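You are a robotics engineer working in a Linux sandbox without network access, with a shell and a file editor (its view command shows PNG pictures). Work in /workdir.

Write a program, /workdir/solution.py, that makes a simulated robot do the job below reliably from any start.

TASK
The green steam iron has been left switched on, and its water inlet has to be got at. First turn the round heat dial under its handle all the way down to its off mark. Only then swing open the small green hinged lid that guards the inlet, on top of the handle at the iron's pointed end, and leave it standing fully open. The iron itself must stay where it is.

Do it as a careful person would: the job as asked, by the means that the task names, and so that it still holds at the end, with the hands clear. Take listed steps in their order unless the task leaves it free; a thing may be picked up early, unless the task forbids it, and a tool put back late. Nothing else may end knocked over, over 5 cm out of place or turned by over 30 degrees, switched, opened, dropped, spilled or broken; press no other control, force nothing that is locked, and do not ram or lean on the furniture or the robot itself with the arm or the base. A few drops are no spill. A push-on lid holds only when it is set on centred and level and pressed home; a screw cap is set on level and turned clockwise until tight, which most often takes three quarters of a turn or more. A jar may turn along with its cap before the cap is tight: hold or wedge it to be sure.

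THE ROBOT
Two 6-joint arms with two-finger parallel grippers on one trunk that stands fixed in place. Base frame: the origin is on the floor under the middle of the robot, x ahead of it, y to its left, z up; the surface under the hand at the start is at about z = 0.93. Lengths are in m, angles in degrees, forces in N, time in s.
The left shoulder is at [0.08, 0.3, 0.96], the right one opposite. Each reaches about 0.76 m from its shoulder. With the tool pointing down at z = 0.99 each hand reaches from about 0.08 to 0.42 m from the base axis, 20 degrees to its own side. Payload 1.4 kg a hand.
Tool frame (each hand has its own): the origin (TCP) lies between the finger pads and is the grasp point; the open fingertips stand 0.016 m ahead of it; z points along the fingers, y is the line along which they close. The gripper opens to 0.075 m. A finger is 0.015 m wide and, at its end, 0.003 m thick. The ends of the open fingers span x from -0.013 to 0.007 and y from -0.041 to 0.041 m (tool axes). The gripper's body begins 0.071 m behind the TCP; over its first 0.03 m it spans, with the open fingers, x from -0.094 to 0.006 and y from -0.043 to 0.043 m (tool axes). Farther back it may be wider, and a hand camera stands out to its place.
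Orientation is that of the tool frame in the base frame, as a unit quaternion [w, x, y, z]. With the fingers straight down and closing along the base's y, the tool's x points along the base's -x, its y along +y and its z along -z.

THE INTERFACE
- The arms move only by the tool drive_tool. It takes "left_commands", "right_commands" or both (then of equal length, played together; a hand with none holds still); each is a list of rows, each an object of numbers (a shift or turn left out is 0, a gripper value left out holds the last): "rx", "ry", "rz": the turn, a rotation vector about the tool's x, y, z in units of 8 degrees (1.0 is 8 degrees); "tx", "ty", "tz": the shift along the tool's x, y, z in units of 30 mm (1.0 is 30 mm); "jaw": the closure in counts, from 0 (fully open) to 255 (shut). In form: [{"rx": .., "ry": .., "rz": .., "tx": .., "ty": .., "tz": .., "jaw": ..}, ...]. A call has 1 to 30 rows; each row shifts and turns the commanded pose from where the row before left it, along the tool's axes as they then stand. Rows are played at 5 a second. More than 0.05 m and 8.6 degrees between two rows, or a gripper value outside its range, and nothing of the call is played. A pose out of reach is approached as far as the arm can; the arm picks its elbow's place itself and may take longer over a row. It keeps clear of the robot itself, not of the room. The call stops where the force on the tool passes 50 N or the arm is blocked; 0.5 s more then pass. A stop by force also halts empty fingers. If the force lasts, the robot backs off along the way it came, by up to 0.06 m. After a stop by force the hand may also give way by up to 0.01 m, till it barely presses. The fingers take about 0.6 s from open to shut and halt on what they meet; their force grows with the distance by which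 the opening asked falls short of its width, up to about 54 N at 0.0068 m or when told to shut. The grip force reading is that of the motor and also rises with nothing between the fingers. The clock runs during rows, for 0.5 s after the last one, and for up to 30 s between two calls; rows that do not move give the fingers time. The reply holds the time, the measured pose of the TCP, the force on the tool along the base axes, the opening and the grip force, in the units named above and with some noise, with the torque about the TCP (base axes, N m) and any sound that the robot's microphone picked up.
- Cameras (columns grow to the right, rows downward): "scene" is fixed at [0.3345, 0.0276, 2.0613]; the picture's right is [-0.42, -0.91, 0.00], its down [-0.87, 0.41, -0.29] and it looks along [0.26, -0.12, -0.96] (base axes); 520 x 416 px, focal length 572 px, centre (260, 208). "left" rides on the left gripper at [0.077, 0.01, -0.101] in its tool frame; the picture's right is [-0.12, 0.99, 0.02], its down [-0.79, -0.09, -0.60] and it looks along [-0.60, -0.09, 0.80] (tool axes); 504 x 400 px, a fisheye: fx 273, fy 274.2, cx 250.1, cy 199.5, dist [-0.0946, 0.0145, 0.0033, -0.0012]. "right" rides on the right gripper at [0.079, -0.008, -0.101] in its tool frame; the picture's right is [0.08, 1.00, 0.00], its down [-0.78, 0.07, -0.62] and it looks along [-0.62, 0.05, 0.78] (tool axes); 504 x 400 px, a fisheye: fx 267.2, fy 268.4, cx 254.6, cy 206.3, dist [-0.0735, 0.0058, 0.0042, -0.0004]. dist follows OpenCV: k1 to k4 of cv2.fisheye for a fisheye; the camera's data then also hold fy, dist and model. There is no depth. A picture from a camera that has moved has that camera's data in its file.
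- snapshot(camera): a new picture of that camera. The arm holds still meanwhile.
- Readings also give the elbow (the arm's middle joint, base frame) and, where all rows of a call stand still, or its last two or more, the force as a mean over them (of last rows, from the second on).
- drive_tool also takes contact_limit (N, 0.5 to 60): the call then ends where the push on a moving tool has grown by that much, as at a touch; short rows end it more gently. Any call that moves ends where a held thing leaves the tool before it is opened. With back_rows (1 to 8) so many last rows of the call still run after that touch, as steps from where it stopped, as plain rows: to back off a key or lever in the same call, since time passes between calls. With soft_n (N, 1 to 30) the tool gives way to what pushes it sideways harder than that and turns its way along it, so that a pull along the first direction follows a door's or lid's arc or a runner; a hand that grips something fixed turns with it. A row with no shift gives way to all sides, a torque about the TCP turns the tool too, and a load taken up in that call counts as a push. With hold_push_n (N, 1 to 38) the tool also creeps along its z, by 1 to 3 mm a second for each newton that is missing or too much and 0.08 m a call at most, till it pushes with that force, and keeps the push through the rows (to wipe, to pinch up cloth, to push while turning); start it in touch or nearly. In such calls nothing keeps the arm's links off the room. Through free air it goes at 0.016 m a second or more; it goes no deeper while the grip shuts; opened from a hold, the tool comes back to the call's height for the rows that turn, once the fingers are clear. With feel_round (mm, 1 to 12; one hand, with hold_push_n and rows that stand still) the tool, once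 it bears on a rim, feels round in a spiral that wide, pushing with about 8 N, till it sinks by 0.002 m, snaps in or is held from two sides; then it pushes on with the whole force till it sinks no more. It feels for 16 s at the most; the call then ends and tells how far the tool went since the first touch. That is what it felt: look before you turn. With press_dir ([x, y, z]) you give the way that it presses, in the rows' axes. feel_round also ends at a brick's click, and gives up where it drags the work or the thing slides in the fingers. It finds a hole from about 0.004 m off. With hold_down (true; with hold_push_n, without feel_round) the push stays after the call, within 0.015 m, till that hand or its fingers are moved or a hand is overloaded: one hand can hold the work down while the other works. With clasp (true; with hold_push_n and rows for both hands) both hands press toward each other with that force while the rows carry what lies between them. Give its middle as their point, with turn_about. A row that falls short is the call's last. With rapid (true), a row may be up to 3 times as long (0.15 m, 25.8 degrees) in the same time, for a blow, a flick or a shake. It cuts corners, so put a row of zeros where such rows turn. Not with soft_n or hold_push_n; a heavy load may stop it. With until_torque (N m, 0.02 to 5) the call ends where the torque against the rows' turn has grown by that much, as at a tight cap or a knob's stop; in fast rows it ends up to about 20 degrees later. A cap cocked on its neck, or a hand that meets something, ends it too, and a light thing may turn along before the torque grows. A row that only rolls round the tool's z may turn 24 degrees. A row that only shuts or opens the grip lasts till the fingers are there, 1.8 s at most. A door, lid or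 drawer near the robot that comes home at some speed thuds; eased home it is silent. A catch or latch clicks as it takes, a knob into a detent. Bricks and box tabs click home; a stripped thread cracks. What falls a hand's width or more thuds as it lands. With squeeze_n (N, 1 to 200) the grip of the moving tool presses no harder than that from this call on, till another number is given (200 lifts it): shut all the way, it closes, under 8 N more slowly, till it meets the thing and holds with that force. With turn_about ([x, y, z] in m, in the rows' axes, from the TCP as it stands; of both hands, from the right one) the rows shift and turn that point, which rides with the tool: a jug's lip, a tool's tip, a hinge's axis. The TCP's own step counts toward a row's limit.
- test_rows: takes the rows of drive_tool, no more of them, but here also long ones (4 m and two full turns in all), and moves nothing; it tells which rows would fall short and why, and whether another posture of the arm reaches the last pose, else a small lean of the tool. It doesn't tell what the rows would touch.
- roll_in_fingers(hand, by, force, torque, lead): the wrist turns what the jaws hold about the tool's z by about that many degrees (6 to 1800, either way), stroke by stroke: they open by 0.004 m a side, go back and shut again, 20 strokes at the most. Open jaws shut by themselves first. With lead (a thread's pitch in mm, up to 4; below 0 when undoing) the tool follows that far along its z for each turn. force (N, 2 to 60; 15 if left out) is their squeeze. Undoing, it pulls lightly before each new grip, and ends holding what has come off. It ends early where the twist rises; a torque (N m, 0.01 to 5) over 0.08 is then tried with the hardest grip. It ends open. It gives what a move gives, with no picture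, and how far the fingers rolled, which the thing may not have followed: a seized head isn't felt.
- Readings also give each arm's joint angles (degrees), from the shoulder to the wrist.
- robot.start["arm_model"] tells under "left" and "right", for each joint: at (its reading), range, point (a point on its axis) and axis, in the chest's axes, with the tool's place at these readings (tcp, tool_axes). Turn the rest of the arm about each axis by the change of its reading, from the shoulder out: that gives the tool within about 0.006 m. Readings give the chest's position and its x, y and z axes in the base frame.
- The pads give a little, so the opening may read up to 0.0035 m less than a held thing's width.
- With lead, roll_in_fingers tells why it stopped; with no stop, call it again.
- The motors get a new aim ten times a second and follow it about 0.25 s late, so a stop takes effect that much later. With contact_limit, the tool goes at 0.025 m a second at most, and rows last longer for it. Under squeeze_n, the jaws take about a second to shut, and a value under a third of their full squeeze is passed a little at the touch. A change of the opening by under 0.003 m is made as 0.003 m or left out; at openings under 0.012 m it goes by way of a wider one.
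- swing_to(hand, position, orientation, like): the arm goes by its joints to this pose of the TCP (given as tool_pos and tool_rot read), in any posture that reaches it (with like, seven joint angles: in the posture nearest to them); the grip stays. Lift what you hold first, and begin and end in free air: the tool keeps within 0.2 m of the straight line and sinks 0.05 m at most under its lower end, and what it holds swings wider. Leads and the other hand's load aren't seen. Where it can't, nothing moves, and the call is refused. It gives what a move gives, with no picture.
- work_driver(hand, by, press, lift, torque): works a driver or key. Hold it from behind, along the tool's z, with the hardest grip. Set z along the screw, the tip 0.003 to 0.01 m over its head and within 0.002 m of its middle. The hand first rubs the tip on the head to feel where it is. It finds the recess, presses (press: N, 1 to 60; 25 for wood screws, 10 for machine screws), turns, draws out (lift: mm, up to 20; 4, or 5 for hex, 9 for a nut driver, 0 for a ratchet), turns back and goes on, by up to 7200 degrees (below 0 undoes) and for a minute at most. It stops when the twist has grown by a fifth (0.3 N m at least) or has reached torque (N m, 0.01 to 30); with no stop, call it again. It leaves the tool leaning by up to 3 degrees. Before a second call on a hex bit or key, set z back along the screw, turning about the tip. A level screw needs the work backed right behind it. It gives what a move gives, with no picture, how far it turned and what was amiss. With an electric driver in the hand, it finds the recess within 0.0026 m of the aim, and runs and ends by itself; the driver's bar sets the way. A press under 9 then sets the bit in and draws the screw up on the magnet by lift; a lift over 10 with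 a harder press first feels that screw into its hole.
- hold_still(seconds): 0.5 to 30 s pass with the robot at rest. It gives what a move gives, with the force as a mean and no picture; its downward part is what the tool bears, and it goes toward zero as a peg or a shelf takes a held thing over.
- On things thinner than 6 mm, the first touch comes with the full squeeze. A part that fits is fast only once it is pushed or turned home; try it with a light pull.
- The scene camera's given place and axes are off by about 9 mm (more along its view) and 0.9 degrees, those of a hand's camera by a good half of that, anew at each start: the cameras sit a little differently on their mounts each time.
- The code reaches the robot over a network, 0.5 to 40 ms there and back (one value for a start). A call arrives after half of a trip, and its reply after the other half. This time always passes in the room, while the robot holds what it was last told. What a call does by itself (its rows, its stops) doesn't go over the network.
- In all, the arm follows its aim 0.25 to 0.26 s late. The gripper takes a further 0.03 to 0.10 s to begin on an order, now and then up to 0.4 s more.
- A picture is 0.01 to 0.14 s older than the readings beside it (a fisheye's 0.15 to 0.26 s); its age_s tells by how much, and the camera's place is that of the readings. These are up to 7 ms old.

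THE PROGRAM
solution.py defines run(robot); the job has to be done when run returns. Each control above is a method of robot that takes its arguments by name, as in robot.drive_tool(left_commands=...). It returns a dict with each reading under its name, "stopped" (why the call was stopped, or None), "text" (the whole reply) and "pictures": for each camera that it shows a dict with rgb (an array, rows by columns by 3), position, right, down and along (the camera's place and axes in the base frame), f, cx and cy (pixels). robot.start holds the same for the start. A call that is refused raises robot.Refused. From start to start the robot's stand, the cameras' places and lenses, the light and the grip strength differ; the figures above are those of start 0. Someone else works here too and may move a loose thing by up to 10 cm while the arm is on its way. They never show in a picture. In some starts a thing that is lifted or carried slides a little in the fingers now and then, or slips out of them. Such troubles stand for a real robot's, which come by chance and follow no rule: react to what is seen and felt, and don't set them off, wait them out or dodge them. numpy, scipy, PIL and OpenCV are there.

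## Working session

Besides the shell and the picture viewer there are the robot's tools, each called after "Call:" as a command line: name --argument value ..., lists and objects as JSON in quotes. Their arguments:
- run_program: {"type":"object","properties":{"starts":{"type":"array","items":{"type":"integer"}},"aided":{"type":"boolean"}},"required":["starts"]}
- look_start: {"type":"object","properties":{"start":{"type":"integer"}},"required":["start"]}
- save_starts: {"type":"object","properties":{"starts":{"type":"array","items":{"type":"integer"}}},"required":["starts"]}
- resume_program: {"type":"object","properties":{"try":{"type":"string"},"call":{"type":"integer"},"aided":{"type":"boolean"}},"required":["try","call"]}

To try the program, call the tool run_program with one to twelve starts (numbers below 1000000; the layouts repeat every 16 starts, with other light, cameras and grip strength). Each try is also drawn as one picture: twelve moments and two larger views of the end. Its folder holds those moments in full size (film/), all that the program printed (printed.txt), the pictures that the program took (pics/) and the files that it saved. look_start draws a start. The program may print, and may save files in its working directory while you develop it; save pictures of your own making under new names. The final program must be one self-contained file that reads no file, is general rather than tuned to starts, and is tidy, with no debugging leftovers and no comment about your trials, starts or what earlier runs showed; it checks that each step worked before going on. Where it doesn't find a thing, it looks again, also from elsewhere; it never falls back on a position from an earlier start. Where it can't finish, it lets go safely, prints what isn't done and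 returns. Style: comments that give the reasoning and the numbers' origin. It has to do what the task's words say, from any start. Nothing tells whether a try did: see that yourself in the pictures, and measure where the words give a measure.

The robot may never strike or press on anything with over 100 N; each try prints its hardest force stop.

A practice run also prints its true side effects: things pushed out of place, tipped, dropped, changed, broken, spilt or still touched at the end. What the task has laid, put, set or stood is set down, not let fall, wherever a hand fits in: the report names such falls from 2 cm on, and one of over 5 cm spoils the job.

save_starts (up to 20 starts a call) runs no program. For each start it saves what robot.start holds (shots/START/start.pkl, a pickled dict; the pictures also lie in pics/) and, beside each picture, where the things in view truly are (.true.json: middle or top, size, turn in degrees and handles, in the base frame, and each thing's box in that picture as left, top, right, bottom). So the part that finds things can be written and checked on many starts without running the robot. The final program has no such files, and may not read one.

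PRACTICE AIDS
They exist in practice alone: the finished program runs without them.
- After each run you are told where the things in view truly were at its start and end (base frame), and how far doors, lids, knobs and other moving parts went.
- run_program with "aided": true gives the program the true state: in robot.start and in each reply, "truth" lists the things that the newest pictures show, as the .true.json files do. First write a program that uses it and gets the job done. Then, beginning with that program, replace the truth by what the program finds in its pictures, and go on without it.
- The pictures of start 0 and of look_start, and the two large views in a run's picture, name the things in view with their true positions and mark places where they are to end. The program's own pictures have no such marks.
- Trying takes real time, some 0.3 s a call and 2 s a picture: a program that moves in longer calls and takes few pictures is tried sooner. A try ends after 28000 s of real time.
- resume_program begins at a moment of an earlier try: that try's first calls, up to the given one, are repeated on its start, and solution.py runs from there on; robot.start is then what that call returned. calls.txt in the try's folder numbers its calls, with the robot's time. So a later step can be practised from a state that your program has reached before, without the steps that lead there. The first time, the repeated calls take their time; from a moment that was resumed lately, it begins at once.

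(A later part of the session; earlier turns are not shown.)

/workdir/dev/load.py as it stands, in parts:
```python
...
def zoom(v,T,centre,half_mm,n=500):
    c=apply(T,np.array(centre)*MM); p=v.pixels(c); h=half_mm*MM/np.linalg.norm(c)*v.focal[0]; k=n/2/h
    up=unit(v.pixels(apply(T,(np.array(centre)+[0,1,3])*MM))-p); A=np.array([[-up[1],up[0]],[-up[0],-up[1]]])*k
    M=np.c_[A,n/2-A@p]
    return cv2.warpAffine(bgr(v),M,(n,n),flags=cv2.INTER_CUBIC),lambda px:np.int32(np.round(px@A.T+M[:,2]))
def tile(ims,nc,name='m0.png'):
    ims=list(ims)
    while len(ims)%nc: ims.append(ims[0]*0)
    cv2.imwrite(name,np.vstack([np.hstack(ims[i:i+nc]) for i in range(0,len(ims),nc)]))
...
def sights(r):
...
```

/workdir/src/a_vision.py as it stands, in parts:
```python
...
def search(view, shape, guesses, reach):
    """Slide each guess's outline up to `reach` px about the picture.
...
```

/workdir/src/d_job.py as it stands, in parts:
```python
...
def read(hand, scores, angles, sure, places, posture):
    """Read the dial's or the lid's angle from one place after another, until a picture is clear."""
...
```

Call:
run_program --starts '[7,9,10,11,12,13,14,15,16]' --aided true

```text
start 7: the program ran to its end; ended at 114 s after 73 calls; force stops 0; side effects: none; picture: runs/012_start7/film.png
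truly, at the start (base frame, m): iron heat dial middle [0.202, -0.835, 1.012], turned to 90.0 degrees (shut 0.0, open 270.0); iron filler lid middle [0.092, -0.841, 1.058], turned to 15.0 degrees (shut 0.0, open 85.0)
truly, at the end (base frame, m): iron heat dial middle [0.201, -0.835, 1.012], turned to 0.0 degrees (shut 0.0, open 270.0); iron filler lid middle [0.099, -0.841, 1.08], turned to 85.0 degrees (shut 0.0, open 85.0)
truly, parts that move: iron heat dial turns from 0 (shut) to 270 (open) degrees: 90 at the start, -0 to 90 on the way, 0 at the end; iron filler lid turns from 0 (shut) to 85 (open) degrees: 15 at the start, 14.8 to 85 on the way, 85 at the end; iron steam button slides from 0 (shut) to 5 (open) mm: -0 at the start, -0 to -0 on the way, -0 at the end; iron spray button slides from 0 (shut) to 5 (open) mm: -0 at the start, -0 to -0 on the way, -0 at the end
The dial is off and the lid stands fully open.

start 9: the program ran to its end; ended at 143 s after 93 calls; force stops 0; side effects: none; picture: runs/012_start9/film.png
truly, at the start (base frame, m): iron heat dial middle [0.722, 0.036, 0.886], turned to 90.0 degrees (shut 0.0, open 270.0); iron filler lid middle [0.719, -0.062, 0.926], turned to 15.0 degrees (shut 0.0, open 85.0); measuring jug middle [0.548, -0.244, 0.896], turned 61.0 degrees; mobile phone middle [0.548, 0.602, 0.832], turned -125.0 degrees; steam iron middle [0.722, 0.02, 0.886], turned -92.0 degrees; iron cord middle [0.838, 0.286, 0.865]; iron steam button middle [0.721, 0.001, 0.943], slid to -0.0 (shut 0.0, open 0.004)
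truly, at the end (base frame, m): iron heat dial middle [0.723, 0.035, 0.886], turned to 0.0 degrees (shut 0.0, open 270.0); iron filler lid middle [0.719, -0.055, 0.946], turned to 85.0 degrees (shut 0.0, open 85.0); measuring jug middle [0.548, -0.244, 0.896], turned 61.0 degrees; mobile phone middle [0.548, 0.602, 0.832], turned -125.0 degrees
truly, parts that move: iron heat dial turns from 0 (shut) to 270 (open) degrees: 90 at the start, -0 to 90 on the way, 0 at the end; iron filler lid turns from 0 (shut) to 85 (open) degrees: 15 at the start, 14.8 to 85 on the way, 85 at the end; iron steam button slides from 0 (shut) to 4 (open) mm: -0 at the start, -0 to -0 on the way, -0 at the end; iron spray button slides from 0 (shut) to 4 (open) mm: -0 at the start, -0 to -0 on the way, -0 at the end
The dial is off and the lid stands fully open.

start 10: the program ran to its end; ended at 536 s after 368 calls; force stops 0; side effects: none; picture: runs/012_start10/film.png
truly, at the start (base frame, m): iron heat dial middle [0.718, -0.054, 0.912], turned to 90.0 degrees (shut 0.0, open 270.0); iron filler lid middle [0.708, -0.153, 0.953], turned to 15.0 degrees (shut 0.0, open 85.0); measuring jug middle [0.521, -0.308, 0.922], turned 132.0 degrees; mobile phone middle [0.61, 0.605, 0.856], turned -104.0 degrees
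truly, at the end (base frame, m): iron heat dial middle [0.719, -0.054, 0.912], turned to 0.0 degrees (shut 0.0, open 270.0); iron filler lid middle [0.71, -0.145, 0.973], turned to 85.0 degrees (shut 0.0, open 85.0); measuring jug middle [0.521, -0.308, 0.922], turned 132.0 degrees; mobile phone middle [0.61, 0.605, 0.856], turned -104.0 degrees
truly, parts that move: iron heat dial turns from 0 (shut) to 270 (open) degrees: 90 at the start, -0 to 90 on the way, 0 at the end; iron filler lid turns from 0 (shut) to 85 (open) degrees: 15 at the start, 13.7 to 85 on the way, 85 at the end; iron steam button slides from 0 (shut) to 4 (open) mm: -0 at the start, -0 to -0 on the way, -0 at the end; iron spray button slides from 0 (shut) to 4 (open) mm: -0 at the start, -0 to -0 on the way, -0 at the end
TROUBLE {'why': 'it still stands 87 degrees from off'}
TROUBLE {'why': 'it still stands 66 degrees from off'}
The dial is off and the lid stands fully open.

start 11: the program ran to its end; ended at 115 s after 70 calls; force stops 0; side effects: none; picture: runs/012_start11/film.png
truly, at the start (base frame, m): iron heat dial middle [0.7, 0.047, 0.996], turned to 90.0 degrees (shut 0.0, open 270.0); iron filler lid middle [0.703, -0.062, 1.041], turned to 15.0 degrees (shut 0.0, open 85.0); measuring jug middle [0.521, -0.344, 1.008], turned 60.0 degrees
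truly, at the end (base frame, m): iron heat dial middle [0.701, 0.047, 0.996], turned to 0.0 degrees (shut 0.0, open 270.0); iron filler lid middle [0.703, -0.054, 1.064], turned to 85.0 degrees (shut 0.0, open 85.0); measuring jug middle [0.521, -0.344, 1.008], turned 60.0 degrees
truly, parts that move: iron heat dial turns from 0 (shut) to 270 (open) degrees: 90 at the start, -0 to 90 on the way, 0 at the end; iron filler lid turns from 0 (shut) to 85 (open) degrees: 15 at the start, 14.8 to 85 on the way, 85 at the end; iron steam button slides from 0 (shut) to 5 (open) mm: -0 at the start, -0 to -0 on the way, -0 at the end; iron spray button slides from 0 (shut) to 5 (open) mm: -0 at the start, -0 to -0 on the way, -0 at the end
The dial is off and the lid stands fully open.

start 12: the program ran to its end; ended at 139 s after 93 calls; force stops 0; side effects: none; picture: runs/012_start12/film.png
truly, at the start (base frame, m): iron heat dial middle [0.66, 0.024, 0.904], turned to 90.0 degrees (shut 0.0, open 270.0); iron filler lid middle [0.661, -0.076, 0.946], turned to 15.0 degrees (shut 0.0, open 85.0); mobile phone middle [0.452, 0.593, 0.849], turned -31.0 degrees; steam iron middle [0.66, 0.007, 0.905], turned -90.0 degrees; iron spray button middle [0.661, -0.039, 0.957], slid to -0.0 (shut 0.0, open 0.004); iron steam button middle [0.661, -0.012, 0.962], slid to -0.0 (shut 0.0, open 0.004); flap pocket middle [0.812, -0.327, 0.849], its own corners [[0.712, -0.164, 0.846], [0.622, -0.304, 0.846], [0.874, -0.481, 0.848], [0.978, -0.319, 0.849]], 100% lying open; iron cord middle [0.828, 0.341, 0.858]; lining piece middle [0.821, 0.415, 0.846], its own corners [[0.667, 0.522, 0.846], [0.688, 0.294, 0.845], [0.964, 0.317, 0.848], [0.945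, 0.54, 0.845]], 96% lying open
truly, at the end (base frame, m): iron heat dial middle [0.661, 0.023, 0.904], turned to 0.0 degrees (shut 0.0, open 270.0); iron filler lid middle [0.661, -0.069, 0.966], turned to 85.0 degrees (shut 0.0, open 85.0); mobile phone middle [0.452, 0.593, 0.849], turned -31.0 degrees; steam iron middle [0.66, 0.007, 0.905], turned -90.0 degrees; iron spray button middle [0.661, -0.039, 0.957], slid to -0.0 (shut 0.0, open 0.004); iron steam button middle [0.661, -0.012, 0.962], slid to -0.0 (shut 0.0, open 0.004); iron cord middle [0.828, 0.341, 0.858]; lining piece middle [0.821, 0.415, 0.846], its own corners [[0.667, 0.522, 0.846], [0.688, 0.294, 0.845], [0.964, 0.317, 0.848], [0.945, 0.54, 0.845]], 96% lying open
truly, parts that move: iron heat dial turns from 0 (shut) to 270 (open) degrees: 90 at the start, -0 to 90 on the way, 0 at the end; iron filler lid turns from 0 (shut) to 85 (open) degrees: 15 at the start, 14.7 to 85 on the way, 85 at the end; iron spray button slides from 0 (shut) to 4 (open) mm: -0 at the start, -0 to -0 on the way, -0 at the end; iron steam button slides from 0 (shut) to 4 (open) mm: -0 at the start, -0 to -0 on the way, -0 at the end
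The dial is off and the lid stands fully open.

start 13: the program ran to its end; ended at 113 s after 71 calls; force stops 0; side effects: none; picture: runs/012_start13/film.png
truly, at the start (base frame, m): iron heat dial middle [0.701, 0.035, 0.989], turned to 90.0 degrees (shut 0.0, open 270.0); iron filler lid middle [0.71, -0.073, 1.033], turned to 15.0 degrees (shut 0.0, open 85.0); measuring jug middle [0.545, -0.277, 1.0], turned -88.0 degrees; mobile phone middle [0.456, 0.711, 0.928], turned -88.0 degrees; wallet middle [0.388, 0.838, 0.934], turned -92.0 degrees
truly, at the end (base frame, m): iron heat dial middle [0.702, 0.034, 0.989], turned to 0.0 degrees (shut 0.0, open 270.0); iron filler lid middle [0.709, -0.065, 1.055], turned to 85.0 degrees (shut 0.0, open 85.0); mobile phone middle [0.456, 0.711, 0.928], turned -88.0 degrees; measuring jug middle [0.545, -0.277, 1.0], turned -88.0 degrees; wallet middle [0.388, 0.838, 0.934], turned -92.0 degrees
truly, parts that move: iron heat dial turns from 0 (shut) to 270 (open) degrees: 90 at the start, -0 to 90 on the way, 0 at the end; iron filler lid turns from 0 (shut) to 85 (open) degrees: 15 at the start, 14.8 to 85 on the way, 85 at the end; iron steam button slides from 0 (shut) to 5 (open) mm: -0 at the start, -0 to -0 on the way, -0 at the end; iron spray button slides from 0 (shut) to 5 (open) mm: -0 at the start, -0 to -0 on the way, -0 at the end
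The dial is off and the lid stands fully open.

start 14: the program ran to its end; ended at 121 s after 75 calls; force stops 0; side effects: none; picture: runs/012_start14/film.png
truly, at the start (base frame, m): iron heat dial middle [0.675, 0.034, 0.976], turned to 90.0 degrees (shut 0.0, open 270.0); iron filler lid middle [0.676, -0.074, 1.02], turned to 15.0 degrees (shut 0.0, open 85.0); measuring jug middle [0.498, -0.396, 0.987], turned -176.0 degrees; mobile phone middle [0.454, 0.699, 0.916], turned -91.0 degrees
truly, at the end (base frame, m): iron heat dial middle [0.675, 0.033, 0.976], turned to 0.0 degrees (shut 0.0, open 270.0); iron filler lid middle [0.676, -0.066, 1.042], turned to 85.0 degrees (shut 0.0, open 85.0); measuring jug middle [0.498, -0.396, 0.987], turned -176.0 degrees; mobile phone middle [0.454, 0.699, 0.916], turned -91.0 degrees
truly, parts that move: iron heat dial turns from 0 (shut) to 270 (open) degrees: 90 at the start, -0 to 90 on the way, 0 at the end; iron filler lid turns from 0 (shut) to 85 (open) degrees: 15 at the start, 14.8 to 85 on the way, 85 at the end; iron steam button slides from 0 (shut) to 5 (open) mm: -0 at the start, -0 to -0 on the way, -0 at the end; iron spray button slides from 0 (shut) to 5 (open) mm: -0 at the start, -0 to -0 on the way, -0 at the end
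The dial is off and the lid stands fully open.

start 15: the program ran to its end; ended at 125 s after 78 calls; force stops 0; side effects: none; picture: runs/012_start15/film.png
truly, at the start (base frame, m): iron heat dial middle [0.689, 0.023, 1.007], turned to 90.0 degrees (shut 0.0, open 270.0); iron filler lid middle [0.695, -0.086, 1.052], turned to 15.0 degrees (shut 0.0, open 85.0); measuring jug middle [0.515, -0.351, 1.019], turned 2.0 degrees; mobile phone middle [0.425, 0.687, 0.946], turned -75.0 degrees
truly, at the end (base frame, m): iron heat dial middle [0.689, 0.023, 1.007], turned to 0.0 degrees (shut 0.0, open 270.0); iron filler lid middle [0.695, -0.078, 1.075], turned to 85.0 degrees (shut 0.0, open 85.0); measuring jug middle [0.515, -0.351, 1.019], turned 2.0 degrees; mobile phone middle [0.425, 0.687, 0.946], turned -75.0 degrees
truly, parts that move: iron heat dial turns from 0 (shut) to 270 (open) degrees: 90 at the start, -0 to 90 on the way, 0 at the end; iron filler lid turns from 0 (shut) to 85 (open) degrees: 15 at the start, 14.8 to 85 on the way, 85 at the end; iron steam button slides from 0 (shut) to 5 (open) mm: -0 at the start, -0 to -0 on the way, -0 at the end; iron spray button slides from 0 (shut) to 5 (open) mm: -0 at the start, -0 to -0 on the way, -0 at the end
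The dial is off and the lid stands fully open.

start 16: the program ran to its end; ended at 123 s after 74 calls; force stops 0; side effects: none; picture: runs/012_start16/film.png
truly, at the start (base frame, m): iron heat dial middle [0.679, -0.029, 0.996], turned to 90.0 degrees (shut 0.0, open 270.0); iron filler lid middle [0.668, -0.138, 1.041], turned to 15.0 degrees (shut 0.0, open 85.0); measuring jug middle [0.442, -0.413, 1.007], turned -46.0 degrees
truly, at the end (base frame, m): iron heat dial middle [0.679, -0.03, 0.996], turned to 0.0 degrees (shut 0.0, open 270.0); iron filler lid middle [0.669, -0.13, 1.064], turned to 85.0 degrees (shut 0.0, open 85.0); measuring jug middle [0.442, -0.413, 1.007], turned -46.0 degrees
truly, parts that move: iron heat dial turns from 0 (shut) to 270 (open) degrees: 90 at the start, -0 to 90 on the way, 0 at the end; iron filler lid turns from 0 (shut) to 85 (open) degrees: 15 at the start, 14.8 to 85 on the way, 85 at the end; iron steam button slides from 0 (shut) to 5 (open) mm: -0 at the start, -0 to -0 on the way, -0 at the end; iron spray button slides from 0 (shut) to 5 (open) mm: -0 at the start, -0 to -0 on the way, -0 at the end
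The dial is off and the lid stands fully open.
```

```bash
cd /workdir && head -62 runs/012_start10/trace.txt | cut -c1-170 | sed 's/\[0\.7[0-9]*, .*$//' ; echo ....; grep -n "read\|TROUBLE" runs/012_start10/trace.txt | cut -c1-100
```

```text
  scene {'share': 0.886}
  [s1 c8 0.86] [   7.9 -160.1  133. ]   calib size 0.951 off [-0.   0.   0.1  0.3  0.7 -1.8] iron [734.3 -55.7 903.8] hd -96.0 tilt [-0. -0.] misfit [0.1]
  [s2 c10 0.78] [ -59.2 -127.6  128.5]   calib size 0.906 off [-0.   0.2  0.   0.2  0.1 -2.1] iron [720.2 -53.5 910.5] hd -95.5 tilt [-0.1 -0. ] misfit [1. 1.]
  [s3 c12 0.87] [  36.8 -141.2  116. ]   calib size 0.900 off [-0.   0.2 -0.   0.1 -0.2 -2.3] iron [718.9 -52.3 911.1] hd -95.1 tilt [-0.2  0. ] misfit [0.8 1.2 0.6]
  [s4 c14 0.83] [ 35.4 -68.9  58.7]   calib size 0.898 off [-0.   0.2 -0.1  0.5 -0.3 -2.3] iron [716.9 -52.2 911. ] hd -94.8 tilt [-0.3 -0. ] misfit [0.8 1.4 0.6 1.5]
  posture {'side': 'right', 'posture': (95, 23, 90)}
  [s5 c16 0.82] [ 34.9 -70.5  57.4] step [ 0.9  0.1 -0.5] 0.0
  read {'angle': 90.0, 'score': 0.296, 'truth': [90.0, 15.0]}
  [s6 c19 0.79] [  2.6 -24.8  21.7] step [ 0.5  0.2 -0. ] -0.1
    f 0.0 3/61 off 1 [  1.2 -25.4   8.7] F [ 3.3 -6.2 11.3] 90.0 14.9 
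    f 0.4 4/61 off 1 [  0.9 -25.8   8.6] F [ 4.1 -6.  11.5] 90.0 14.9 
    f 1.0 4/61 off 1 [  0.6 -25.9   8.8] F [ 2.9 -4.6 12.1] 90.0 14.9 
    f 1.8 4/61 off 1 [  0.2 -25.6   8.5] F [ 4.5 -5.5 12.4] 89.9 14.9 
    f 2.6 4/61 off 1 [  0.2 -25.7   8.6] F [ 4.7 -6.8 12.4] 89.9 14.9 
    f 3.4 5/61 off 1 [ -0.  -25.8   8.8] F [ 5.3 -5.6 12. ] 89.9 14.9 
    f 4.0 5/61 off 1 [ -0.3 -25.7   8.9] F [ 8.2 -8.6 12.2] 89.9 14.9 
    f 4.8 5/61 off 1 [ -0.1 -25.8   9. ] F [ 6.8 -7.4 11.7] 89.8 14.9 
    f 5.6 6/61 off 2 [ -1.5 -25.4   9.6] F [ 6.9 -4.9 12.2] 89.8 14.9 
    f 6.2 7/61 off 2 [ -2.  -24.9   9.3] F [ 8.6 -8.5 11.6] 89.7 14.9 
    f 6.8 7/61 off 2 [ -2.6 -24.8   9.5] F [ 9.3 -8.2 11.4] 89.6 14.9 
    f 7.6 10/61 off 2 [ -5.1 -24.2   9.8] F [ 7.9 -5.6 11.1] 89.3 14.9 
    f 7.8 11/61 off 2 [ -5.8 -24.    9.7] F [ 8.7 -8.  11.6] 89.2 14.9 
    f 8.4 11/61 off 2 [ -5.8 -24.    9.5] F [  9.7 -10.   11.3] 89.2 14.9 
    f 9.0 11/61 off 2 [ -6.1 -23.8   9.4] F [ 9.4 -9.1 13.5] 88.8 14.9 
    f 9.0 11/61 off 2 [ -6.1 -23.8   9.4] F [ 9.  -9.1 13.4] 88.8 14.9 
  [s7 c42 0.83] [ 36.4 -70.2  56.8] step [-0.4 -0.3  0.4] -0.0
  read {'angle': 88.5, 'score': 0.296, 'truth': [88.8, 14.8]}
  [s8 c45 0.77] [  3.4 -25.5  20.1] step [ 0.1  0.3 -0.5] -0.2
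    f 0.0 2/60 off 1 [  2.  -25.9   8.6] F [ 2.7 -4.9 10.7] 88.9 14.8 
    f 0.4 2/60 off 1 [  1.7 -25.9   8.5] F [ 4.4 -6.9 11.8] 88.9 14.8 
    f 1.2 2/60 off 1 [  1.5 -26.1   8.5] F [ 4.6 -7.4 10.7] 88.9 14.8 
    f 2.0 2/60 off 1 [  1.4 -26.2   8.5] F [ 5.5 -5.9 11.5] 88.9 14.8 
    f 2.8 2/60 off 1 [  1.4 -26.2   9.1] F [ 5.2 -3.2 11.9] 88.9 14.8 
    f 3.6 3/60 off 1 [  1.3 -26.2   8.9] F [ 7.5 -7.5 11.5] 88.9 14.8 
    f 4.2 3/60 off 2 [  0.8 -25.9   9.3] F [ 6.4 -4.6 11.8] 88.9 14.8 
    f 5.0 3/60 off 2 [  0.7 -25.9   9.6] F [ 5.6 -4.6 11.5] 88.9 14.8 
    f 5.8 3/60 off 2 [  0.5 -26.1   9.3] F [ 7.6 -6.3 11.4] 88.9 14.8 
    f 6.6 4/60 off 2 [ -0.2 -25.9   9.9] F [ 7.9 -7.3 10.9] 88.8 14.8 
    f 7.2 6/60 off 2 [ -2.1 -25.7   9.8] F [ 9.3 -7.3 11.9] 88.7 14.8 
    f 7.6 10/60 off 2 [ -5.6 -24.7   9.8] F [ 9.1 -7.6 10.9] 88.7 14.8 
    f 7.6 10/60 off 2 [ -5.7 -24.6   9.7] F [ 10.5 -11.1  12.7] 88.7 14.8 
    f 8.4 10/60 off 2 [ -6.3 -24.4   9.3] F [ 11.8 -13.   12.3] 88.6 14.8 
    f 9.0 11/60 off 2 [ -6.4 -24.5   9.4] F [ 11.4 -12.6  13.8] 88.4 14.8 
    f 9.0 11/60 off 2 [ -6.6 -24.5   9.3] F [ 10.9 -12.2  12. ] 88.1 14.8 
    f 9.0 11/60 off 2 [ -6.6 -24.5   9.3] F [ 11.  -13.5  12.3] 88.0 14.8 
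  [s9 c69 0.84] [ 35.1 -70.5  57. ] step [0.3 0.2 0.3] 0.2
  read {'angle': 87.0, 'score': 0.296, 'truth': [87.9, 14.7]}
  [s10 c72 0.81] [  2.7 -25.2  21.1] step [-0.2 -0.1 -0.6] 0.0
    f 0.0 2/59 off 1 [  0.7 -26.4   8.8] F [ 4.  -7.1 11.5] 88.0 14.7 
    f 0.6 3/59 off 1 [  0.4 -26.3   8.7] F [ 5.  -5.8 12. ] 88.0 14.7 
    f 1.2 3/59 off 1 [  0.2 -26.3   8.7] F [ 5.6 -7.4 12.1] 88.0 14.7 
    f 2.0 3/59 off 1 [  0.2 -26.3   8.7] F [ 7.9 -7.8 12.3] 88.0 14.7 
    f 2.8 3/59 off 2 [ -0.2 -26.3   9.3] F [ 5.8 -6.  13. ] 88.0 14.7 
    f 3.6 4/59 off 2 [ -0.3 -26.2   9.6] F [ 5.5 -7.  12.9] 88.0 14.7 
    f 4.2 4/59 off 2 [ -0.7 -25.9   9.6] F [ 8.1 -8.  13.4] 88.0 14.7 
    f 5.0 4/59 off 2 [ -0.9 -25.7   9.8] F [ 7.3 -9.  12.4] 88.0 14.7 
    f 5.8 5/59 off 2 [ -1.5 -25.3   9.8] F [ 7.3 -7.8 11.7] 88.0 14.7 
    f 6.4 6/59 off 2 [ -2.8 -25.   10.1] F [ 9.2 -7.2 11.7] 87.9 14.7 
    f 7.0 7/59 off 3 [ -4.  -24.5  10.1] F [ 8.2 -5.7 11.3] 87.8 14.7 
    f 7.6 10/59 off 3 [ -6.2 -23.8  10.1] F [ 7.4 -6.1 12.5] 87.7 14.7 
    f 7.8 10/59 off 2 [ -6.2 -23.8   9.8] F [  8.7 -11.8  11.9] 87.7 14.7 
    f 8.6 10/59 off 2 [ -6.3 -23.6   9.7] F [  9.5 -11.1  11.8] 87.7 14.7 
....
8:  read {'angle': 90.0, 'score': 0.296, 'truth': [90.0, 15.0]}
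27:  read {'angle': 88.5, 'score': 0.296, 'truth': [88.8, 14.8]}
47:  read {'angle': 87.0, 'score': 0.296, 'truth': [87.9, 14.7]}
66:  read {'angle': 87.0, 'score': 0.295, 'truth': [87.6, 14.6]}
85:  read {'angle': 87.0, 'score': 0.294, 'truth': [87.4, 14.5]}
104:  read {'angle': 87.0, 'score': 0.296, 'truth': [87.4, 14.4]}
105:  TROUBLE {'why': 'it still stands 87 degrees from off'}
113:  read {'angle': 87.0, 'score': 0.294, 'truth': [87.4, 14.4]}
132:  read {'angle': 87.0, 'score': 0.295, 'truth': [87.0, 14.3]}
151:  read {'angle': 85.5, 'score': 0.296, 'truth': [86.5, 14.2]}
170:  read {'angle': 85.5, 'score': 0.297, 'truth': [85.7, 14.1]}
191:  read {'angle': 79.5, 'score': 0.297, 'truth': [80.5, 14.0]}
212:  read {'angle': 66.0, 'score': 0.296, 'truth': [67.3, 13.8]}
213:  TROUBLE {'why': 'it still stands 66 degrees from off'}
221:  read {'angle': 66.0, 'score': 0.297, 'truth': [67.3, 13.8]}
248:  read {'angle': 0.0, 'score': 0.298, 'truth': [0.0, 13.7]}
251:  read {'angle': 14.0, 'score': 0.685, 'truth': [0.0, 13.7]}
269:  read {'angle': 86.0, 'score': 0.875, 'truth': [0.0, 85.0]}
```

```bash
cd /workdir && for s in 9 12; do echo == $s; sed -n 5,50p runs/012_start$s/trace.txt | cut -c1-170 | sed 's/ 1[45]\.[0-9] \[0\.[67][0-9]*, .*$//'; done
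```

```text
== 9
  [s4 c14 0.73] [ 35.7 -70.2  64.3]   calib size 0.864 off [-0.   0.2  0.8 -4.5 -1.8  0.6] iron [730.6  46.  882.7] hd -91.1 tilt [-0.4 -0.1] misfit [2.3 3.9 0.9 1.2]
  [s5 c23 0.81] [  11.8 -154.7   81.4]   calib size 0.952 off [ 0.  -0.1 -0.2 -1.5 -0.3  1. ] iron [751.9  26.8 880.8] hd -93.1 tilt [-0. -0.] misfit [0.3]
  [s6 c25 0.75] [  61.6 -128.5  132. ]   calib size 0.898 off [ 0.   0.   0.  -1.8  0.2  1.6] iron [736.6  32.5 884. ] hd -92.4 tilt [ 0. -0.] misfit [0.8 0.9]
  [s7 c27 0.75] [ -41.8 -139.5  116.5]   calib size 0.887 off [ 0.   0.1 -0.  -1.9  0.5  1.8] iron [734.1  33.7 885. ] hd -92.0 tilt [0.1 0. ] misfit [0.6 0.9 0.4]
  [s8 c29 0.69] [ 33.1 -64.3  65.8]   calib size 0.880 off [-0.   0.1 -0.2 -1.5 -0.3  1.7] iron [729.9  30.8 884.6] hd -92.7 tilt [ 0.2 -0. ] misfit [1.2 1.  0.7 1.4]
  posture {'side': 'left', 'posture': (86, 23, 90)}
  [s9 c31 0.70] [ 33.9 -69.6  62. ] step [ 0.5 -0.2 -0.4] 0.0
  read {'angle': 90.0, 'score': 0.282, 'truth': [90.0, 15.0]}
  [s10 c34 0.76] [  6.8 -28.2   8.3] step [-0.8  0.5  0.7] 0.2
    f 0.0 0/61 off 2 [  5.6 -26.4   9. ] F [2.6 3.2 9.5] 90.0
    f 0.8 0/61 off 2 [  5.2 -26.5   9. ] F [3.4 3.4 8.6] 89.9
    f 1.6 0/61 off 2 [  5.  -26.5   9.2] F [3.2 1.1 7.7] 89.9
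    f 2.4 0/61 off 2 [  4.3 -26.5   9.4] F [2.6 0.7 9.2] 89.8
    f 3.2 0/61 off 2 [  4.2 -26.6   9.1] F [ 3.3 -2.4  8.7] 89.6
    f 4.0 0/61 off 1 [  4.5 -26.5   9. ] F [ 3.2 -3.1  9.7] 89.5
    f 4.8 0/61 off 2 [  4.3 -26.4   9.1] F [ 5.  -1.9  9.1] 89.4
    f 5.6 1/61 off 1 [  3.6 -26.1   9.1] F [ 6.3 -0.9  9.3] 88.0
    f 6.2 4/61 off 1 [  0.9 -25.9   9. ] F [7.3 0.3 8. ] 84.0
    f 6.4 25/61 off 5 [-21.8 -21.7   9.2] F [5.6 1.9 8.7] 34.9
    f 3.2 30/61 off 5 [-25.9 -17.2   9.5] F [-1.3 -9.1 12.1] 22.2
    f 3.0 36/61 off 6 [-29.8 -11.5   9.2] F [-0.8 -5.6 10.1] 5.6
    f 2.6 39/61 off 6 [-30.3  -7.7   9.4] F [ -2.3 -10.6  11.7] -0.0
    f 2.8 41/61 off 4 [-29.1  -5.4   9.5] F [ -3.2 -10.3  11.7] -0.0
    f 3.2 42/61 off 3 [-27.9  -3.5   9.5] F [ -3.7 -10.8  11.5] -0.0
    f 3.8 43/61 off 3 [-28.   -2.8   9.5] F [ -3.4 -10.   10.4] -0.0
    f 4.4 45/61 off 2 [-27.4  -0.5   9.6] F [ -3.4 -10.   12.2] -0.0
    f 4.8 47/61 off 1 [-26.3   1.6   9.2] F [-4.2 -9.9 10.3] -0.0
    f 5.2 49/61 off 3 [-23.3   3.5   9.5] F [ -3.8 -10.8  11. ] -0.0
    f 5.6 51/61 off 5 [-20.7   4.6   9.3] F [-5.7 -8.9 10.6] -0.0
    f 6.0 52/61 off 6 [-19.9   5.5   9.6] F [-3.6 -9.  11.7] -0.0
    f 6.6 53/61 off 6 [-19.8   5.7   9.5] F [ -6.8 -13.8  12.3] -0.0
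    f 7.2 53/61 off 6 [-19.3   5.7   9.1] F [-4.2 -8.3 12.1] -0.0
    f 8.0 53/61 off 7 [-18.3   5.5   9.3] F [ -5.1 -12.2  13.2] -0.0
  [s11 c65 0.71] [ 34.8 -70.4  54.5] step [ 0.8 -0.4 -0.1] -0.1
  read {'angle': 109.5, 'score': 0.126, 'truth': [0.0, 14.8]}
  [s12 c67 0.76] [  46.3 -108.1   88.8] step [-0.7 -0.4 -0.2] 0.1
  read {'angle': -1.5, 'score': 0.292, 'truth': [0.0, 14.8]}
  posture {'side': 'left', 'posture': (62, 9, 90)}
  [s13 c69 0.75] [118.  -67.2  62.3] step [ 0.9 -0.2  0.1] 0.5
  read {'angle': 15.5, 'score': 0.627, 'truth': [0.0, 14.8]}
  [s14 c72 0.67] [149.1  -6.2  37.8] step [-0.5  0.6  0.8] 0.3
    [144.1  -4.7  30.8] F [-1.9 -4.1  1.5] 0.0
    [143.1  -4.1  23.4] F [-3.9 -7.2  2.2] 0.0
    f 0.0 0/45 off 9 [136.4  -7.2  27.5] F [ 2.8  4.  -2.6] 0.0
    f 0.5 1/45 off 5 [134.8  -6.   34.3] F [ 3.1  5.4 -2.9] 0.0
    f 0.9 2/45 off 5 [134.1  -5.4  35. ] F [ 3.4  4.5 -3.4] 0.0 17.0 [0.722, 0.035, 0.884]
== 12
  [s4 c14 0.76] [ 34.4 -69.1  61.3]   calib size 0.896 off [-0.   0.1 -0.2  0.5  1.  -3.7] iron [661.5  17.2 905. ] hd -90.3 tilt [-0.4 -0.2] misfit [0.8 1.2 0.6 1.1]
  posture {'side': 'right', 'posture': (95, 23, 90)}
  [s5 c16 0.79] [ 33.3 -70.   63. ] step [ 0.3 -0.4 -0.7] 0.0
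  read {'angle': 88.5, 'score': 0.289, 'truth': [90.0, 15.0]}
  [s6 c19 0.77] [  4.  -25.1  20.4] step [ 0.2  0.2 -0.2] 0.0
    f 0.0 1/60 off 1 [  2.5 -24.8   8.3] F [ 3.6 -5.1 11.6] 90.0
    f 0.6 2/60 off 2 [  1.7 -24.3   8. ] F [ 3.3 -4.7 11.3] 90.0
    f 1.2 2/60 off 2 [  1.4 -24.3   7.9] F [ 4.1 -5.7 11. ] 89.8
    f 2.0 3/60 off 2 [  0.7 -23.8   8.3] F [ 3.2 -2.3 11. ] 89.8
    f 2.6 3/60 off 2 [  0.4 -23.7   8.1] F [ 4.9 -4.4 11.5] 89.6
    f 3.4 5/60 off 3 [ -1.3 -23.    8.4] F [ 4.5 -4.2 10.8] 89.2
    f 3.8 7/60 off 4 [ -2.9 -22.4   8.8] F [ 2.5 -0.  10.8] 89.1
    f 4.2 8/60 off 4 [ -3.7 -21.5   8.4] F [ 5.5 -5.9 11.1] 89.0
    f 4.8 9/60 off 4 [ -4.2 -21.5   8.3] F [ 7.1 -4.6 11.3] 87.8
    f 5.4 9/60 off 4 [ -4.6 -21.8   9. ] F [ 5.6 -5.3 11.1] 87.7
    f 6.2 10/60 off 4 [ -4.9 -21.7   9. ] F [ 5.9 -6.  10.5] 87.0
    f 6.8 14/60 off 5 [ -7.9 -19.7   8.9] F [ 5.5 -4.2 10. ] 76.4
    f 6.8 18/60 off 6 [-10.8 -17.5   9.1] F [ 4.4 -3.2  9.7] 67.9
    f 6.8 22/60 off 7 [-12.4 -14.9   8.8] F [ 4.7 -6.1  8.7] 60.6
    f 6.8 27/60 off 6 [-15.8 -12.4   8.9] F [ 3.2 -5.8  9.5] 54.3
    f 6.6 33/60 off 10 [-14.8  -7.2   8.7] F [ 3.3 -6.7  9.4] 49.1
    f 6.2 42/60 off 12 [-14.4  -1.7   8.7] F [ 0.4 -6.2  9.9] 48.4
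  [s7 c43 0.82] [ 33.7 -71.3  54.1] step [0.8 0.6 0.7] -0.1
  read {'angle': 48.0, 'score': 0.295, 'truth': [48.3, 14.8]}
  [s8 c46 0.84] [-12.3 -21.5  21. ] step [-1.1 -0.8 -0.6] 0.0
    f 0.0 1/42 off 1 [-14.9 -21.5   8.4] F [ 3.1 -5.9 11.3] 47.2
    f 0.6 4/42 off 0 [-17.1 -19.4   8.1] F [ 2.7 -4.1 11.5] 38.7
    f 0.8 7/42 off 1 [-19.  -17.4   8.3] F [ 3.7 -3.2 11.7] 31.2
    f 1.0 10/42 off 1 [-21.2 -15.4   8.3] F [ 2.  -4.1 11.2] 23.5
    f 1.2 14/42 off 1 [-23.5 -12.3   8.4] F [ 2.2 -3.  10.6] 12.9
    f 1.2 18/42 off 2 [-26.8  -9.    8.4] F [ 1.5 -3.4 10.9] 0.2
    f 1.2 20/42 off 2 [-27.2  -6.4   8.2] F [ 2.2 -6.2 11.2] -0.0
    f 1.6 23/42 off 1 [-27.2  -3.3   8.3] F [ 2.2 -6.5 11.9] -0.0
    f 1.8 26/42 off 2 [-27.8   0.    8.4] F [ 0.6 -6.2 12.4] -0.0
    f 2.0 28/42 off 2 [-28.    1.5   8.4] F [ 0.3 -4.7 11.9] -0.0
    f 2.4 30/42 off 2 [-27.2   4.3   8.4] F [ 0.8 -7.1 11.3] -0.0
    f 2.8 33/42 off 2 [-26.7   6.7   8.3] F [ 0.3 -7.2 11.4] -0.0
    f 3.0 33/42 off 1 [-26.5   6.9   8.3] F [ 0.8 -9.9 12.5] -0.0
    f 3.8 33/42 off 1 [-26.3   7.    8.1] F [  1.7 -12.2  12. ] -0.0
  [s9 c67 0.80] [ 33.7 -70.1  56.6] step [1.2 0.7 0.4] -0.0
  read {'angle': 0.0, 'score': 0.295, 'truth': [0.0, 14.7]}
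  posture {'side': 'right', 'posture': (70, 15, 90)}
  [s10 c69 0.78] [119.6 -64.4  55.4] step [-0.5 -1.2 -0.1] 0.3
  read {'angle': 15.5, 'score': 0.719, 'truth': [0.0, 14.7]}
  [s11 c72 0.73] [146.8  -5.4  35.5] step [0.9 0.3 0.4] 0.4
    [141.3  -3.   29.8] F [ 1.7 -3.3  0.8] 0.0
```

```bash
cd /workdir && sed -n 192,247p runs/012_start10/trace.txt | cut -c1-110 | sed 's/ 1[345]\.[0-9] \[0\.[67][0-9]*, .*$//'; cat > /tmp/a.py <<'E'
exec(open('dev/load.py').read())
ims=[]
for r,ns in (('012_start10',(5,6)),('012_start12',(5,9)),('010_start1',(5,7))):
    for k,v,o,t in sights(r):
        if k in ns: ims.append(zoom(v,o['placed'],(0,-10,5),60,440)[0])
tile(ims,3)
E
python /tmp/a.py
```

```text
  [s29 c269 0.81] [ -0.3 -25.   20.4] step [-0.7 -0.  -0.8] -0.1
    f 0.0 2/56 off 1 [ -2.7 -25.7   8.4] F [ 3.9 -6.3 11.5] 80.5
    f 0.6 3/56 off 1 [ -3.  -25.9   8.3] F [ 4.9 -6.6 12.4] 80.5
    f 1.2 3/56 off 1 [ -3.2 -25.5   8.4] F [ 4.7 -7.6 12.1] 80.5
    f 2.0 4/56 off 1 [ -3.7 -25.7   8.1] F [ 6.8 -9.8 12.5] 80.4
    f 2.6 4/56 off 1 [ -3.9 -25.6   8.2] F [  7.5 -10.6  12.6] 80.4
    f 3.4 4/56 off 1 [ -4.  -25.4   8.9] F [ 6.7 -8.7 12.9] 80.3
    f 4.2 4/56 off 2 [ -4.4 -24.8   9.3] F [ 6.1 -7.7 12.7] 80.2
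    f 5.0 4/56 off 2 [ -4.5 -24.8   9.5] F [ 7.4 -7.8 11.1] 80.1
    f 5.8 5/56 off 2 [ -5.1 -24.6   9.2] F [ 7.5 -8.5 12.6] 80.1
    f 6.4 6/56 off 2 [ -6.2 -23.7   9.2] F [ 7.6 -8.8 12.5] 79.7
    f 7.0 7/56 off 2 [ -6.7 -23.6   9.3] F [ 8.  -7.2 11.8] 79.6
    f 7.6 9/56 off 3 [ -8.7 -22.4   9.6] F [ 5.8 -6.6 11.6] 76.6
    f 8.0 13/56 off 3 [-11.1 -20.7   9.4] F [ 7.1 -7.4 11. ] 73.2
    f 8.0 14/56 off 3 [-12.2 -19.9   9.3] F [  8.1 -10.3  11.2] 69.3
    f 8.6 14/56 off 3 [-12.2 -19.7   9.1] F [  8.1 -12.4  11.9] 68.9
    f 9.0 15/56 off 3 [-12.8 -19.1   8.9] F [  5.5 -10.3  11.4] 67.8
    f 9.0 15/56 off 3 [-12.9 -19.    8.9] F [  6.3 -11.8  12.6] 67.6
    f 9.0 15/56 off 3 [-12.9 -19.    8.9] F [  7.6 -10.8  12.1] 67.5
  [s30 c294 0.82] [ 33.8 -70.8  55.8] step [ 0.7 -0.1  0.6] 0.1
  read {'angle': 66.0, 'score': 0.296, 'truth': [67.3, 13.8]}
  TROUBLE {'why': 'it still stands 66 degrees from off'}
  scene {'share': 0.9}
  [s31 c299 0.84] [   5.9 -165.6  148.1]   calib size 0.951 off [-0.   0.   0.1  0.4  0.6 -1.7] iron [734.7 -5
  [s32 c301 0.79] [ -59.2 -126.9  128.2]   calib size 0.894 off [-0.   0.2  0.   0.2  0.2 -2. ] iron [717.5 -5
  [s33 c303 0.86] [  38.4 -141.4  117.3]   calib size 0.891 off [-0.   0.3 -0.1  0.  -0.1 -2.2] iron [717.6 -5
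  [s34 c305 0.83] [ 35.3 -68.4  64.2]   calib size 0.894 off [-0.   0.3 -0.1  0.3 -0.2 -2.2] iron [717.5 -52.3
  posture {'side': 'right', 'posture': (95, 23, 90)}
  [s35 c307 0.84] [ 34.  -70.8  58.8] step [ 0.7 -0.1 -0.6] -0.1
  read {'angle': 66.0, 'score': 0.297, 'truth': [67.3, 13.8]}
  [s36 c310 0.80] [ -5.9 -25.6  18.3] step [ 0.2 -0.   0. ] -0.1
    f 0.0 2/50 off 1 [ -8.4 -24.9   8.4] F [ 4.3 -7.9 13.7] 67.2
    f 0.6 3/50 off 1 [ -9.1 -24.7   8.6] F [ 3.3 -6.7 13.4] 66.7
    f 1.2 3/50 off 1 [ -9.5 -24.8   8.3] F [ 6.  -9.8 13.8] 66.4
    f 2.0 4/50 off 1 [ -9.9 -24.8   8.2] F [ 6.6 -9.  13.1] 66.0
    f 2.6 5/50 off 1 [-11.6 -23.7   8.6] F [ 5.2 -8.6 13. ] 62.0
    f 3.2 7/50 off 1 [-12.6 -22.9   9. ] F [ 5.2 -7.7 11.7] 60.0
    f 3.6 9/50 off 1 [-14.  -21.5   8.7] F [ 3.9 -7.5 12.6] 56.1
    f 4.0 11/50 off 1 [-15.7 -19.7   8.6] F [ 5.  -9.3 12. ] 51.5
    f 4.4 12/50 off 2 [-16.  -18.3   8.6] F [  5.9 -10.1  11.6] 49.7
    f 5.0 15/50 off 3 [-17.1 -16.4   9. ] F [ 4.3 -8.6 11.7] 47.1
    f 5.2 18/50 off 3 [-18.6 -14.2   9. ] F [ 4.1 -8.1 11.7] 43.0
    f 5.4 19/50 off 3 [-19.6 -13.    9.1] F [ 4.  -9.8 12.1] 40.6
    f 6.0 21/50 off 3 [-19.7 -11.6   8.8] F [  4.1 -11.1  10.5] 39.7
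    f 6.4 24/50 off 4 [-20.1  -8.9   8.7] F [  2.6 -11.3  11.8] 36.9
    f 6.6 27/50 off 5 [-20.4  -5.9   8.7] F [  0.7 -10.1  10.4] 32.9
    f 6.8 30/50 off 5 [-20.7  -3.7   8.8] F [  2.2 -11.9  11.7] 30.7
    f 7.0 33/50 off 5 [-20.8  -1.2   8.9] F [  2.3 -14.   11.7] 24.3
    f 7.2 39/50 off 6 [-20.3   3.3   8.7] F [  0.5 -12.7  12. ] 12.6
    f 6.8 45/50 off 6 [-18.5   8.1   8.1] F [ -0.4 -12.6  12.2] -0.0
    f 6.4 46/50 off 6 [-18.1   8.6   8.3] F [  1.  -18.4  13.5] -0.0
    f 7.0 46/50 off 6 [-18.    8.8   8.4] F [ -0.7 -18.3  14.4] -0.0
    f 7.6 47/50 off 6 [-18.    9.2   8.5] F [ -2.2 -16.7  13.8] -0.0
    f 8.0 47/50 off 6 [-18.    9.4   8.5] F [ -1.7 -15.   14.6] -0.0
    f 8.4 47/50 off 6 [-18.    9.4   8.4] F [ -0.2 -19.   14.5] -0.0
  [s37 c341 0.86] [ 34.5 -69.1  56.6] step [0.3 0.5 0.8] 0.0
```

View /workdir/m0.png

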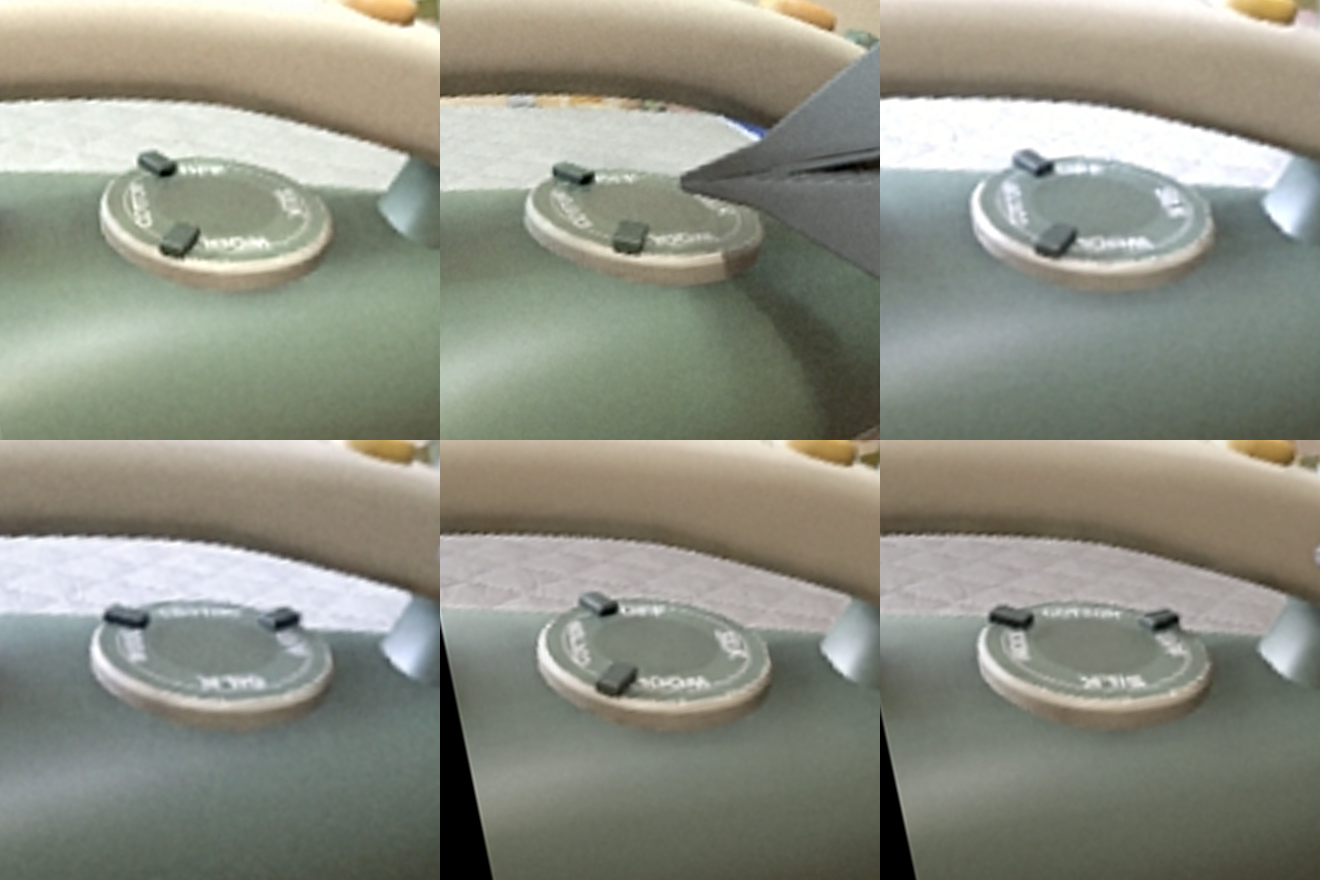

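```bash
cd /workdir && cat dev/b.sh dev/mkresume.py; head -c 600 dev/_restore.py; echo; cat > dev/strokes.py <<'E'
import sys,re,glob
# first stroke summary: force at which dial passes given angles
for r in sys.argv[1:]:
  for f in sorted(glob.glob('runs/%s*/trace.txt'%r),key=lambda f:int(re.findall(r'start(\d+)',f)[0])):
    rows=[];size=None;n=0;side=''
    for l in open(f):
        m=re.search(r'calib size ([\d.]+)',l)
        if m and not rows: size=m[1]
        if 'posture' in l and not rows: side=l.split("'")[3][0]+l.split(':')[-1].strip(' }\n')
        m=re.match(r'\s+f ([\d.]+) (\d+)/(\d+) off (\d+) \[(.*?)\] F \[(.*?)\] (\S+)',l)
        if m: rows.append((float(m[1]),[float(x) for x in m[5].split()],float(m[7]),int(m[4])))
        elif rows: break
    if not rows: continue
    at=lambda a:next(('%.1f'%r[0] for r in rows if r[2]<a),' - ')
    print(f.split('/')[1].ljust(14),size,side,'f@85/70/50/30/10/1:',*[at(a) for a in (85,70,50,30,10,1)],'end f %.1f'%rows[-1][0],rows[-1][1],rows[-1][2],'z0 %.1f'%rows[0][1][2],'astray',max(r[3] for r in rows))
E
python dev/strokes.py 011 012
```

```text
#!/bin/bash
# b.sh exp.py [RUN SIGHT]
cd /workdir
if [ -n "$2" ]; then python3 dev/mkresume.py $2 $3 > dev/_restore.py; else echo > dev/_restore.py; fi
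cat src/a_vision.py src/b_models.py src/c_arm.py dev/x_common.py dev/_restore.py $1 dev/hook.py > solution.py
# mkresume.py RUN SIGHT -> prints code that rebuilds the Hand as it was at that sighting
import sys,pickle,numpy as np
L=pickle.load(open(sys.argv[1]+'/log.pkl','rb')); n=0; last=None
for name,k,out in L['log']:
    if name=='sight':
        if k==int(sys.argv[2]): S=out; break
    else:
        n+=1
        if name!='snapshot': last=out
st={k:v for k,v in L['start'].items() if k not in('pictures','truth','text')}
rp={k:v for k,v in last.items() if k not in('pictures','text')}
sys.stderr.write('resume at call %d\n'%n)
print('''
def restore(robot):
    robot.start=%r
    hand=Hand(Arm(robot,%r)); arm=hand.arm
    arm.reply=%r'''%(st,S['side'],rp))
for k in ('size','mount','iron','offsets'): print('    hand.%s=np.array(%r)'%(k,np.array(S[k]).tolist()))
for k in ('goal','lead','command'): print('    arm.%s=np.array(%r)'%(k,np.array(S[k]).tolist()))
print('''    sh=apply(inverse(hand.iron),arm.pivots[0]); robot.n=%d
    return hand,np.degrees(np.arctan2(-sh[1],-sh[0]))
'''%n)

def restore(robot):
    robot.start={'stopped': None, 't': 0.0, 'left_tool_pos': [0.3987, 0.2972, 0.8855], 'left_tool_rot': [0.003, 0.005, 1.0, -0.003], 'left_wrist_force': [0.3, -0.5, -0.2], 'left_moment': [-0.05, 0.0, -0.04], 'left_gripper_width': 0.0749, 'left_grip_force': 0.1, 'left_joint angles': [0.3, 26.7, 0.0, 93.1, 59.8, 89.6, -0.3], 'left_elbow': [0.199, 0.299, 1.1961], 'right_tool_pos': [0.3973, -0.3009, 0.8841], 'right_tool_rot': [0.001, 0.0, 1.0, 0.002], 'right_wrist_force': [-0.2, 0.1, -1.5], 'right_moment': [0.05, 0.03, 0.03], 'right_gripper_width': 0.0749, 'right_grip_force': 
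011_start2     0.961 r(95, 23, 90) f@85/70/50/30/10/1: 1.2 1.4 1.2 0.6 0.0 0.0 end f 3.4 [-27.9, 4.1, 9.4] -0.0 z0 9.2 astray 5
011_start3     0.941 r(95, 23, 90) f@85/70/50/30/10/1: 2.0 2.8 3.6 4.4 4.2 3.8 end f 7.0 [-17.5, 8.4, 6.5] -0.0 z0 5.9 astray 7
011_start4     0.866 r(95, 23, 90) f@85/70/50/30/10/1: 7.6 7.6 7.4 6.8 6.2 6.2 end f 3.9 [-16.0, 9.0, 8.0] -0.0 z0 7.6 astray 8
011_start5     0.885 r(95, 23, 90) f@85/70/50/30/10/1: 6.2 7.6 7.6 7.4 3.5 3.5 end f 7.1 [-16.7, 7.8, 8.4] -0.0 z0 7.7 astray 8
011_start6     0.962 r(95, 23, 90) f@85/70/50/30/10/1: 6.8 6.4 5.6 5.0 4.6 4.6 end f 5.4 [-22.2, 8.2, 9.5] -0.0 z0 8.6 astray 3
011_start8     0.964 r(95, 23, 90) f@85/70/50/30/10/1: 1.2 1.8 1.8 1.8 1.8 1.6 end f 5.2 [-20.2, 5.2, 6.4] -0.0 z0 7.0 astray 5
012_start7     0.985 r(95, 23, 90) f@85/70/50/30/10/1: 4.4 4.4 2.2 1.4 1.4 1.4 end f 5.0 [-24.3, 9.1, 9.0] -0.0 z0 7.9 astray 3
012_start9     0.880 l(86, 23, 90) f@85/70/50/30/10/1: 6.2 6.4 6.4 3.2 3.0 2.6 end f 8.0 [-18.3, 5.5, 9.3] -0.0 z0 9.0 astray 7
012_start10    0.898 r(95, 23, 90) f@85/70/50/30/10/1:  -   -   -   -   -   -  end f 9.0 [-6.1, -23.8, 9.4] 88.8 z0 8.7 astray 2
012_start11    0.982 r(95, 23, 90) f@85/70/50/30/10/1: 3.4 3.6 3.6 3.4 2.8 2.8 end f 1.0 [-18.3, 11.4, 8.3] -0.0 z0 6.5 astray 6
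012_start12    0.896 r(95, 23, 90) f@85/70/50/30/10/1: 6.8 6.8 6.6  -   -   -  end f 6.2 [-14.4, -1.7, 8.7] 48.4 z0 8.3 astray 12
012_start13    0.962 r(95, 23, 90) f@85/70/50/30/10/1: 0.4 0.6 0.6 0.6 0.6 0.6 end f 4.6 [-25.0, 6.4, 7.5] -0.0 z0 7.6 astray 3
012_start14    0.965 r(95, 23, 90) f@85/70/50/30/10/1: 1.6 2.6 2.4 2.4 2.8 2.6 end f 6.4 [-22.3, 6.6, 7.0] -0.0 z0 7.5 astray 3
012_start15    0.975 r(95, 23, 90) f@85/70/50/30/10/1: 4.8 4.8 4.2 1.9 1.7 1.7 end f 8.3 [-18.2, 8.7, 7.6] -0.0 z0 7.5 astray 7
012_start16    0.984 r(95, 23, 90) f@85/70/50/30/10/1: 2.0 2.0 1.4 0.3 0.1 0.1 end f 6.7 [-26.4, 6.9, 10.0] -0.0 z0 9.5 astray 7
```

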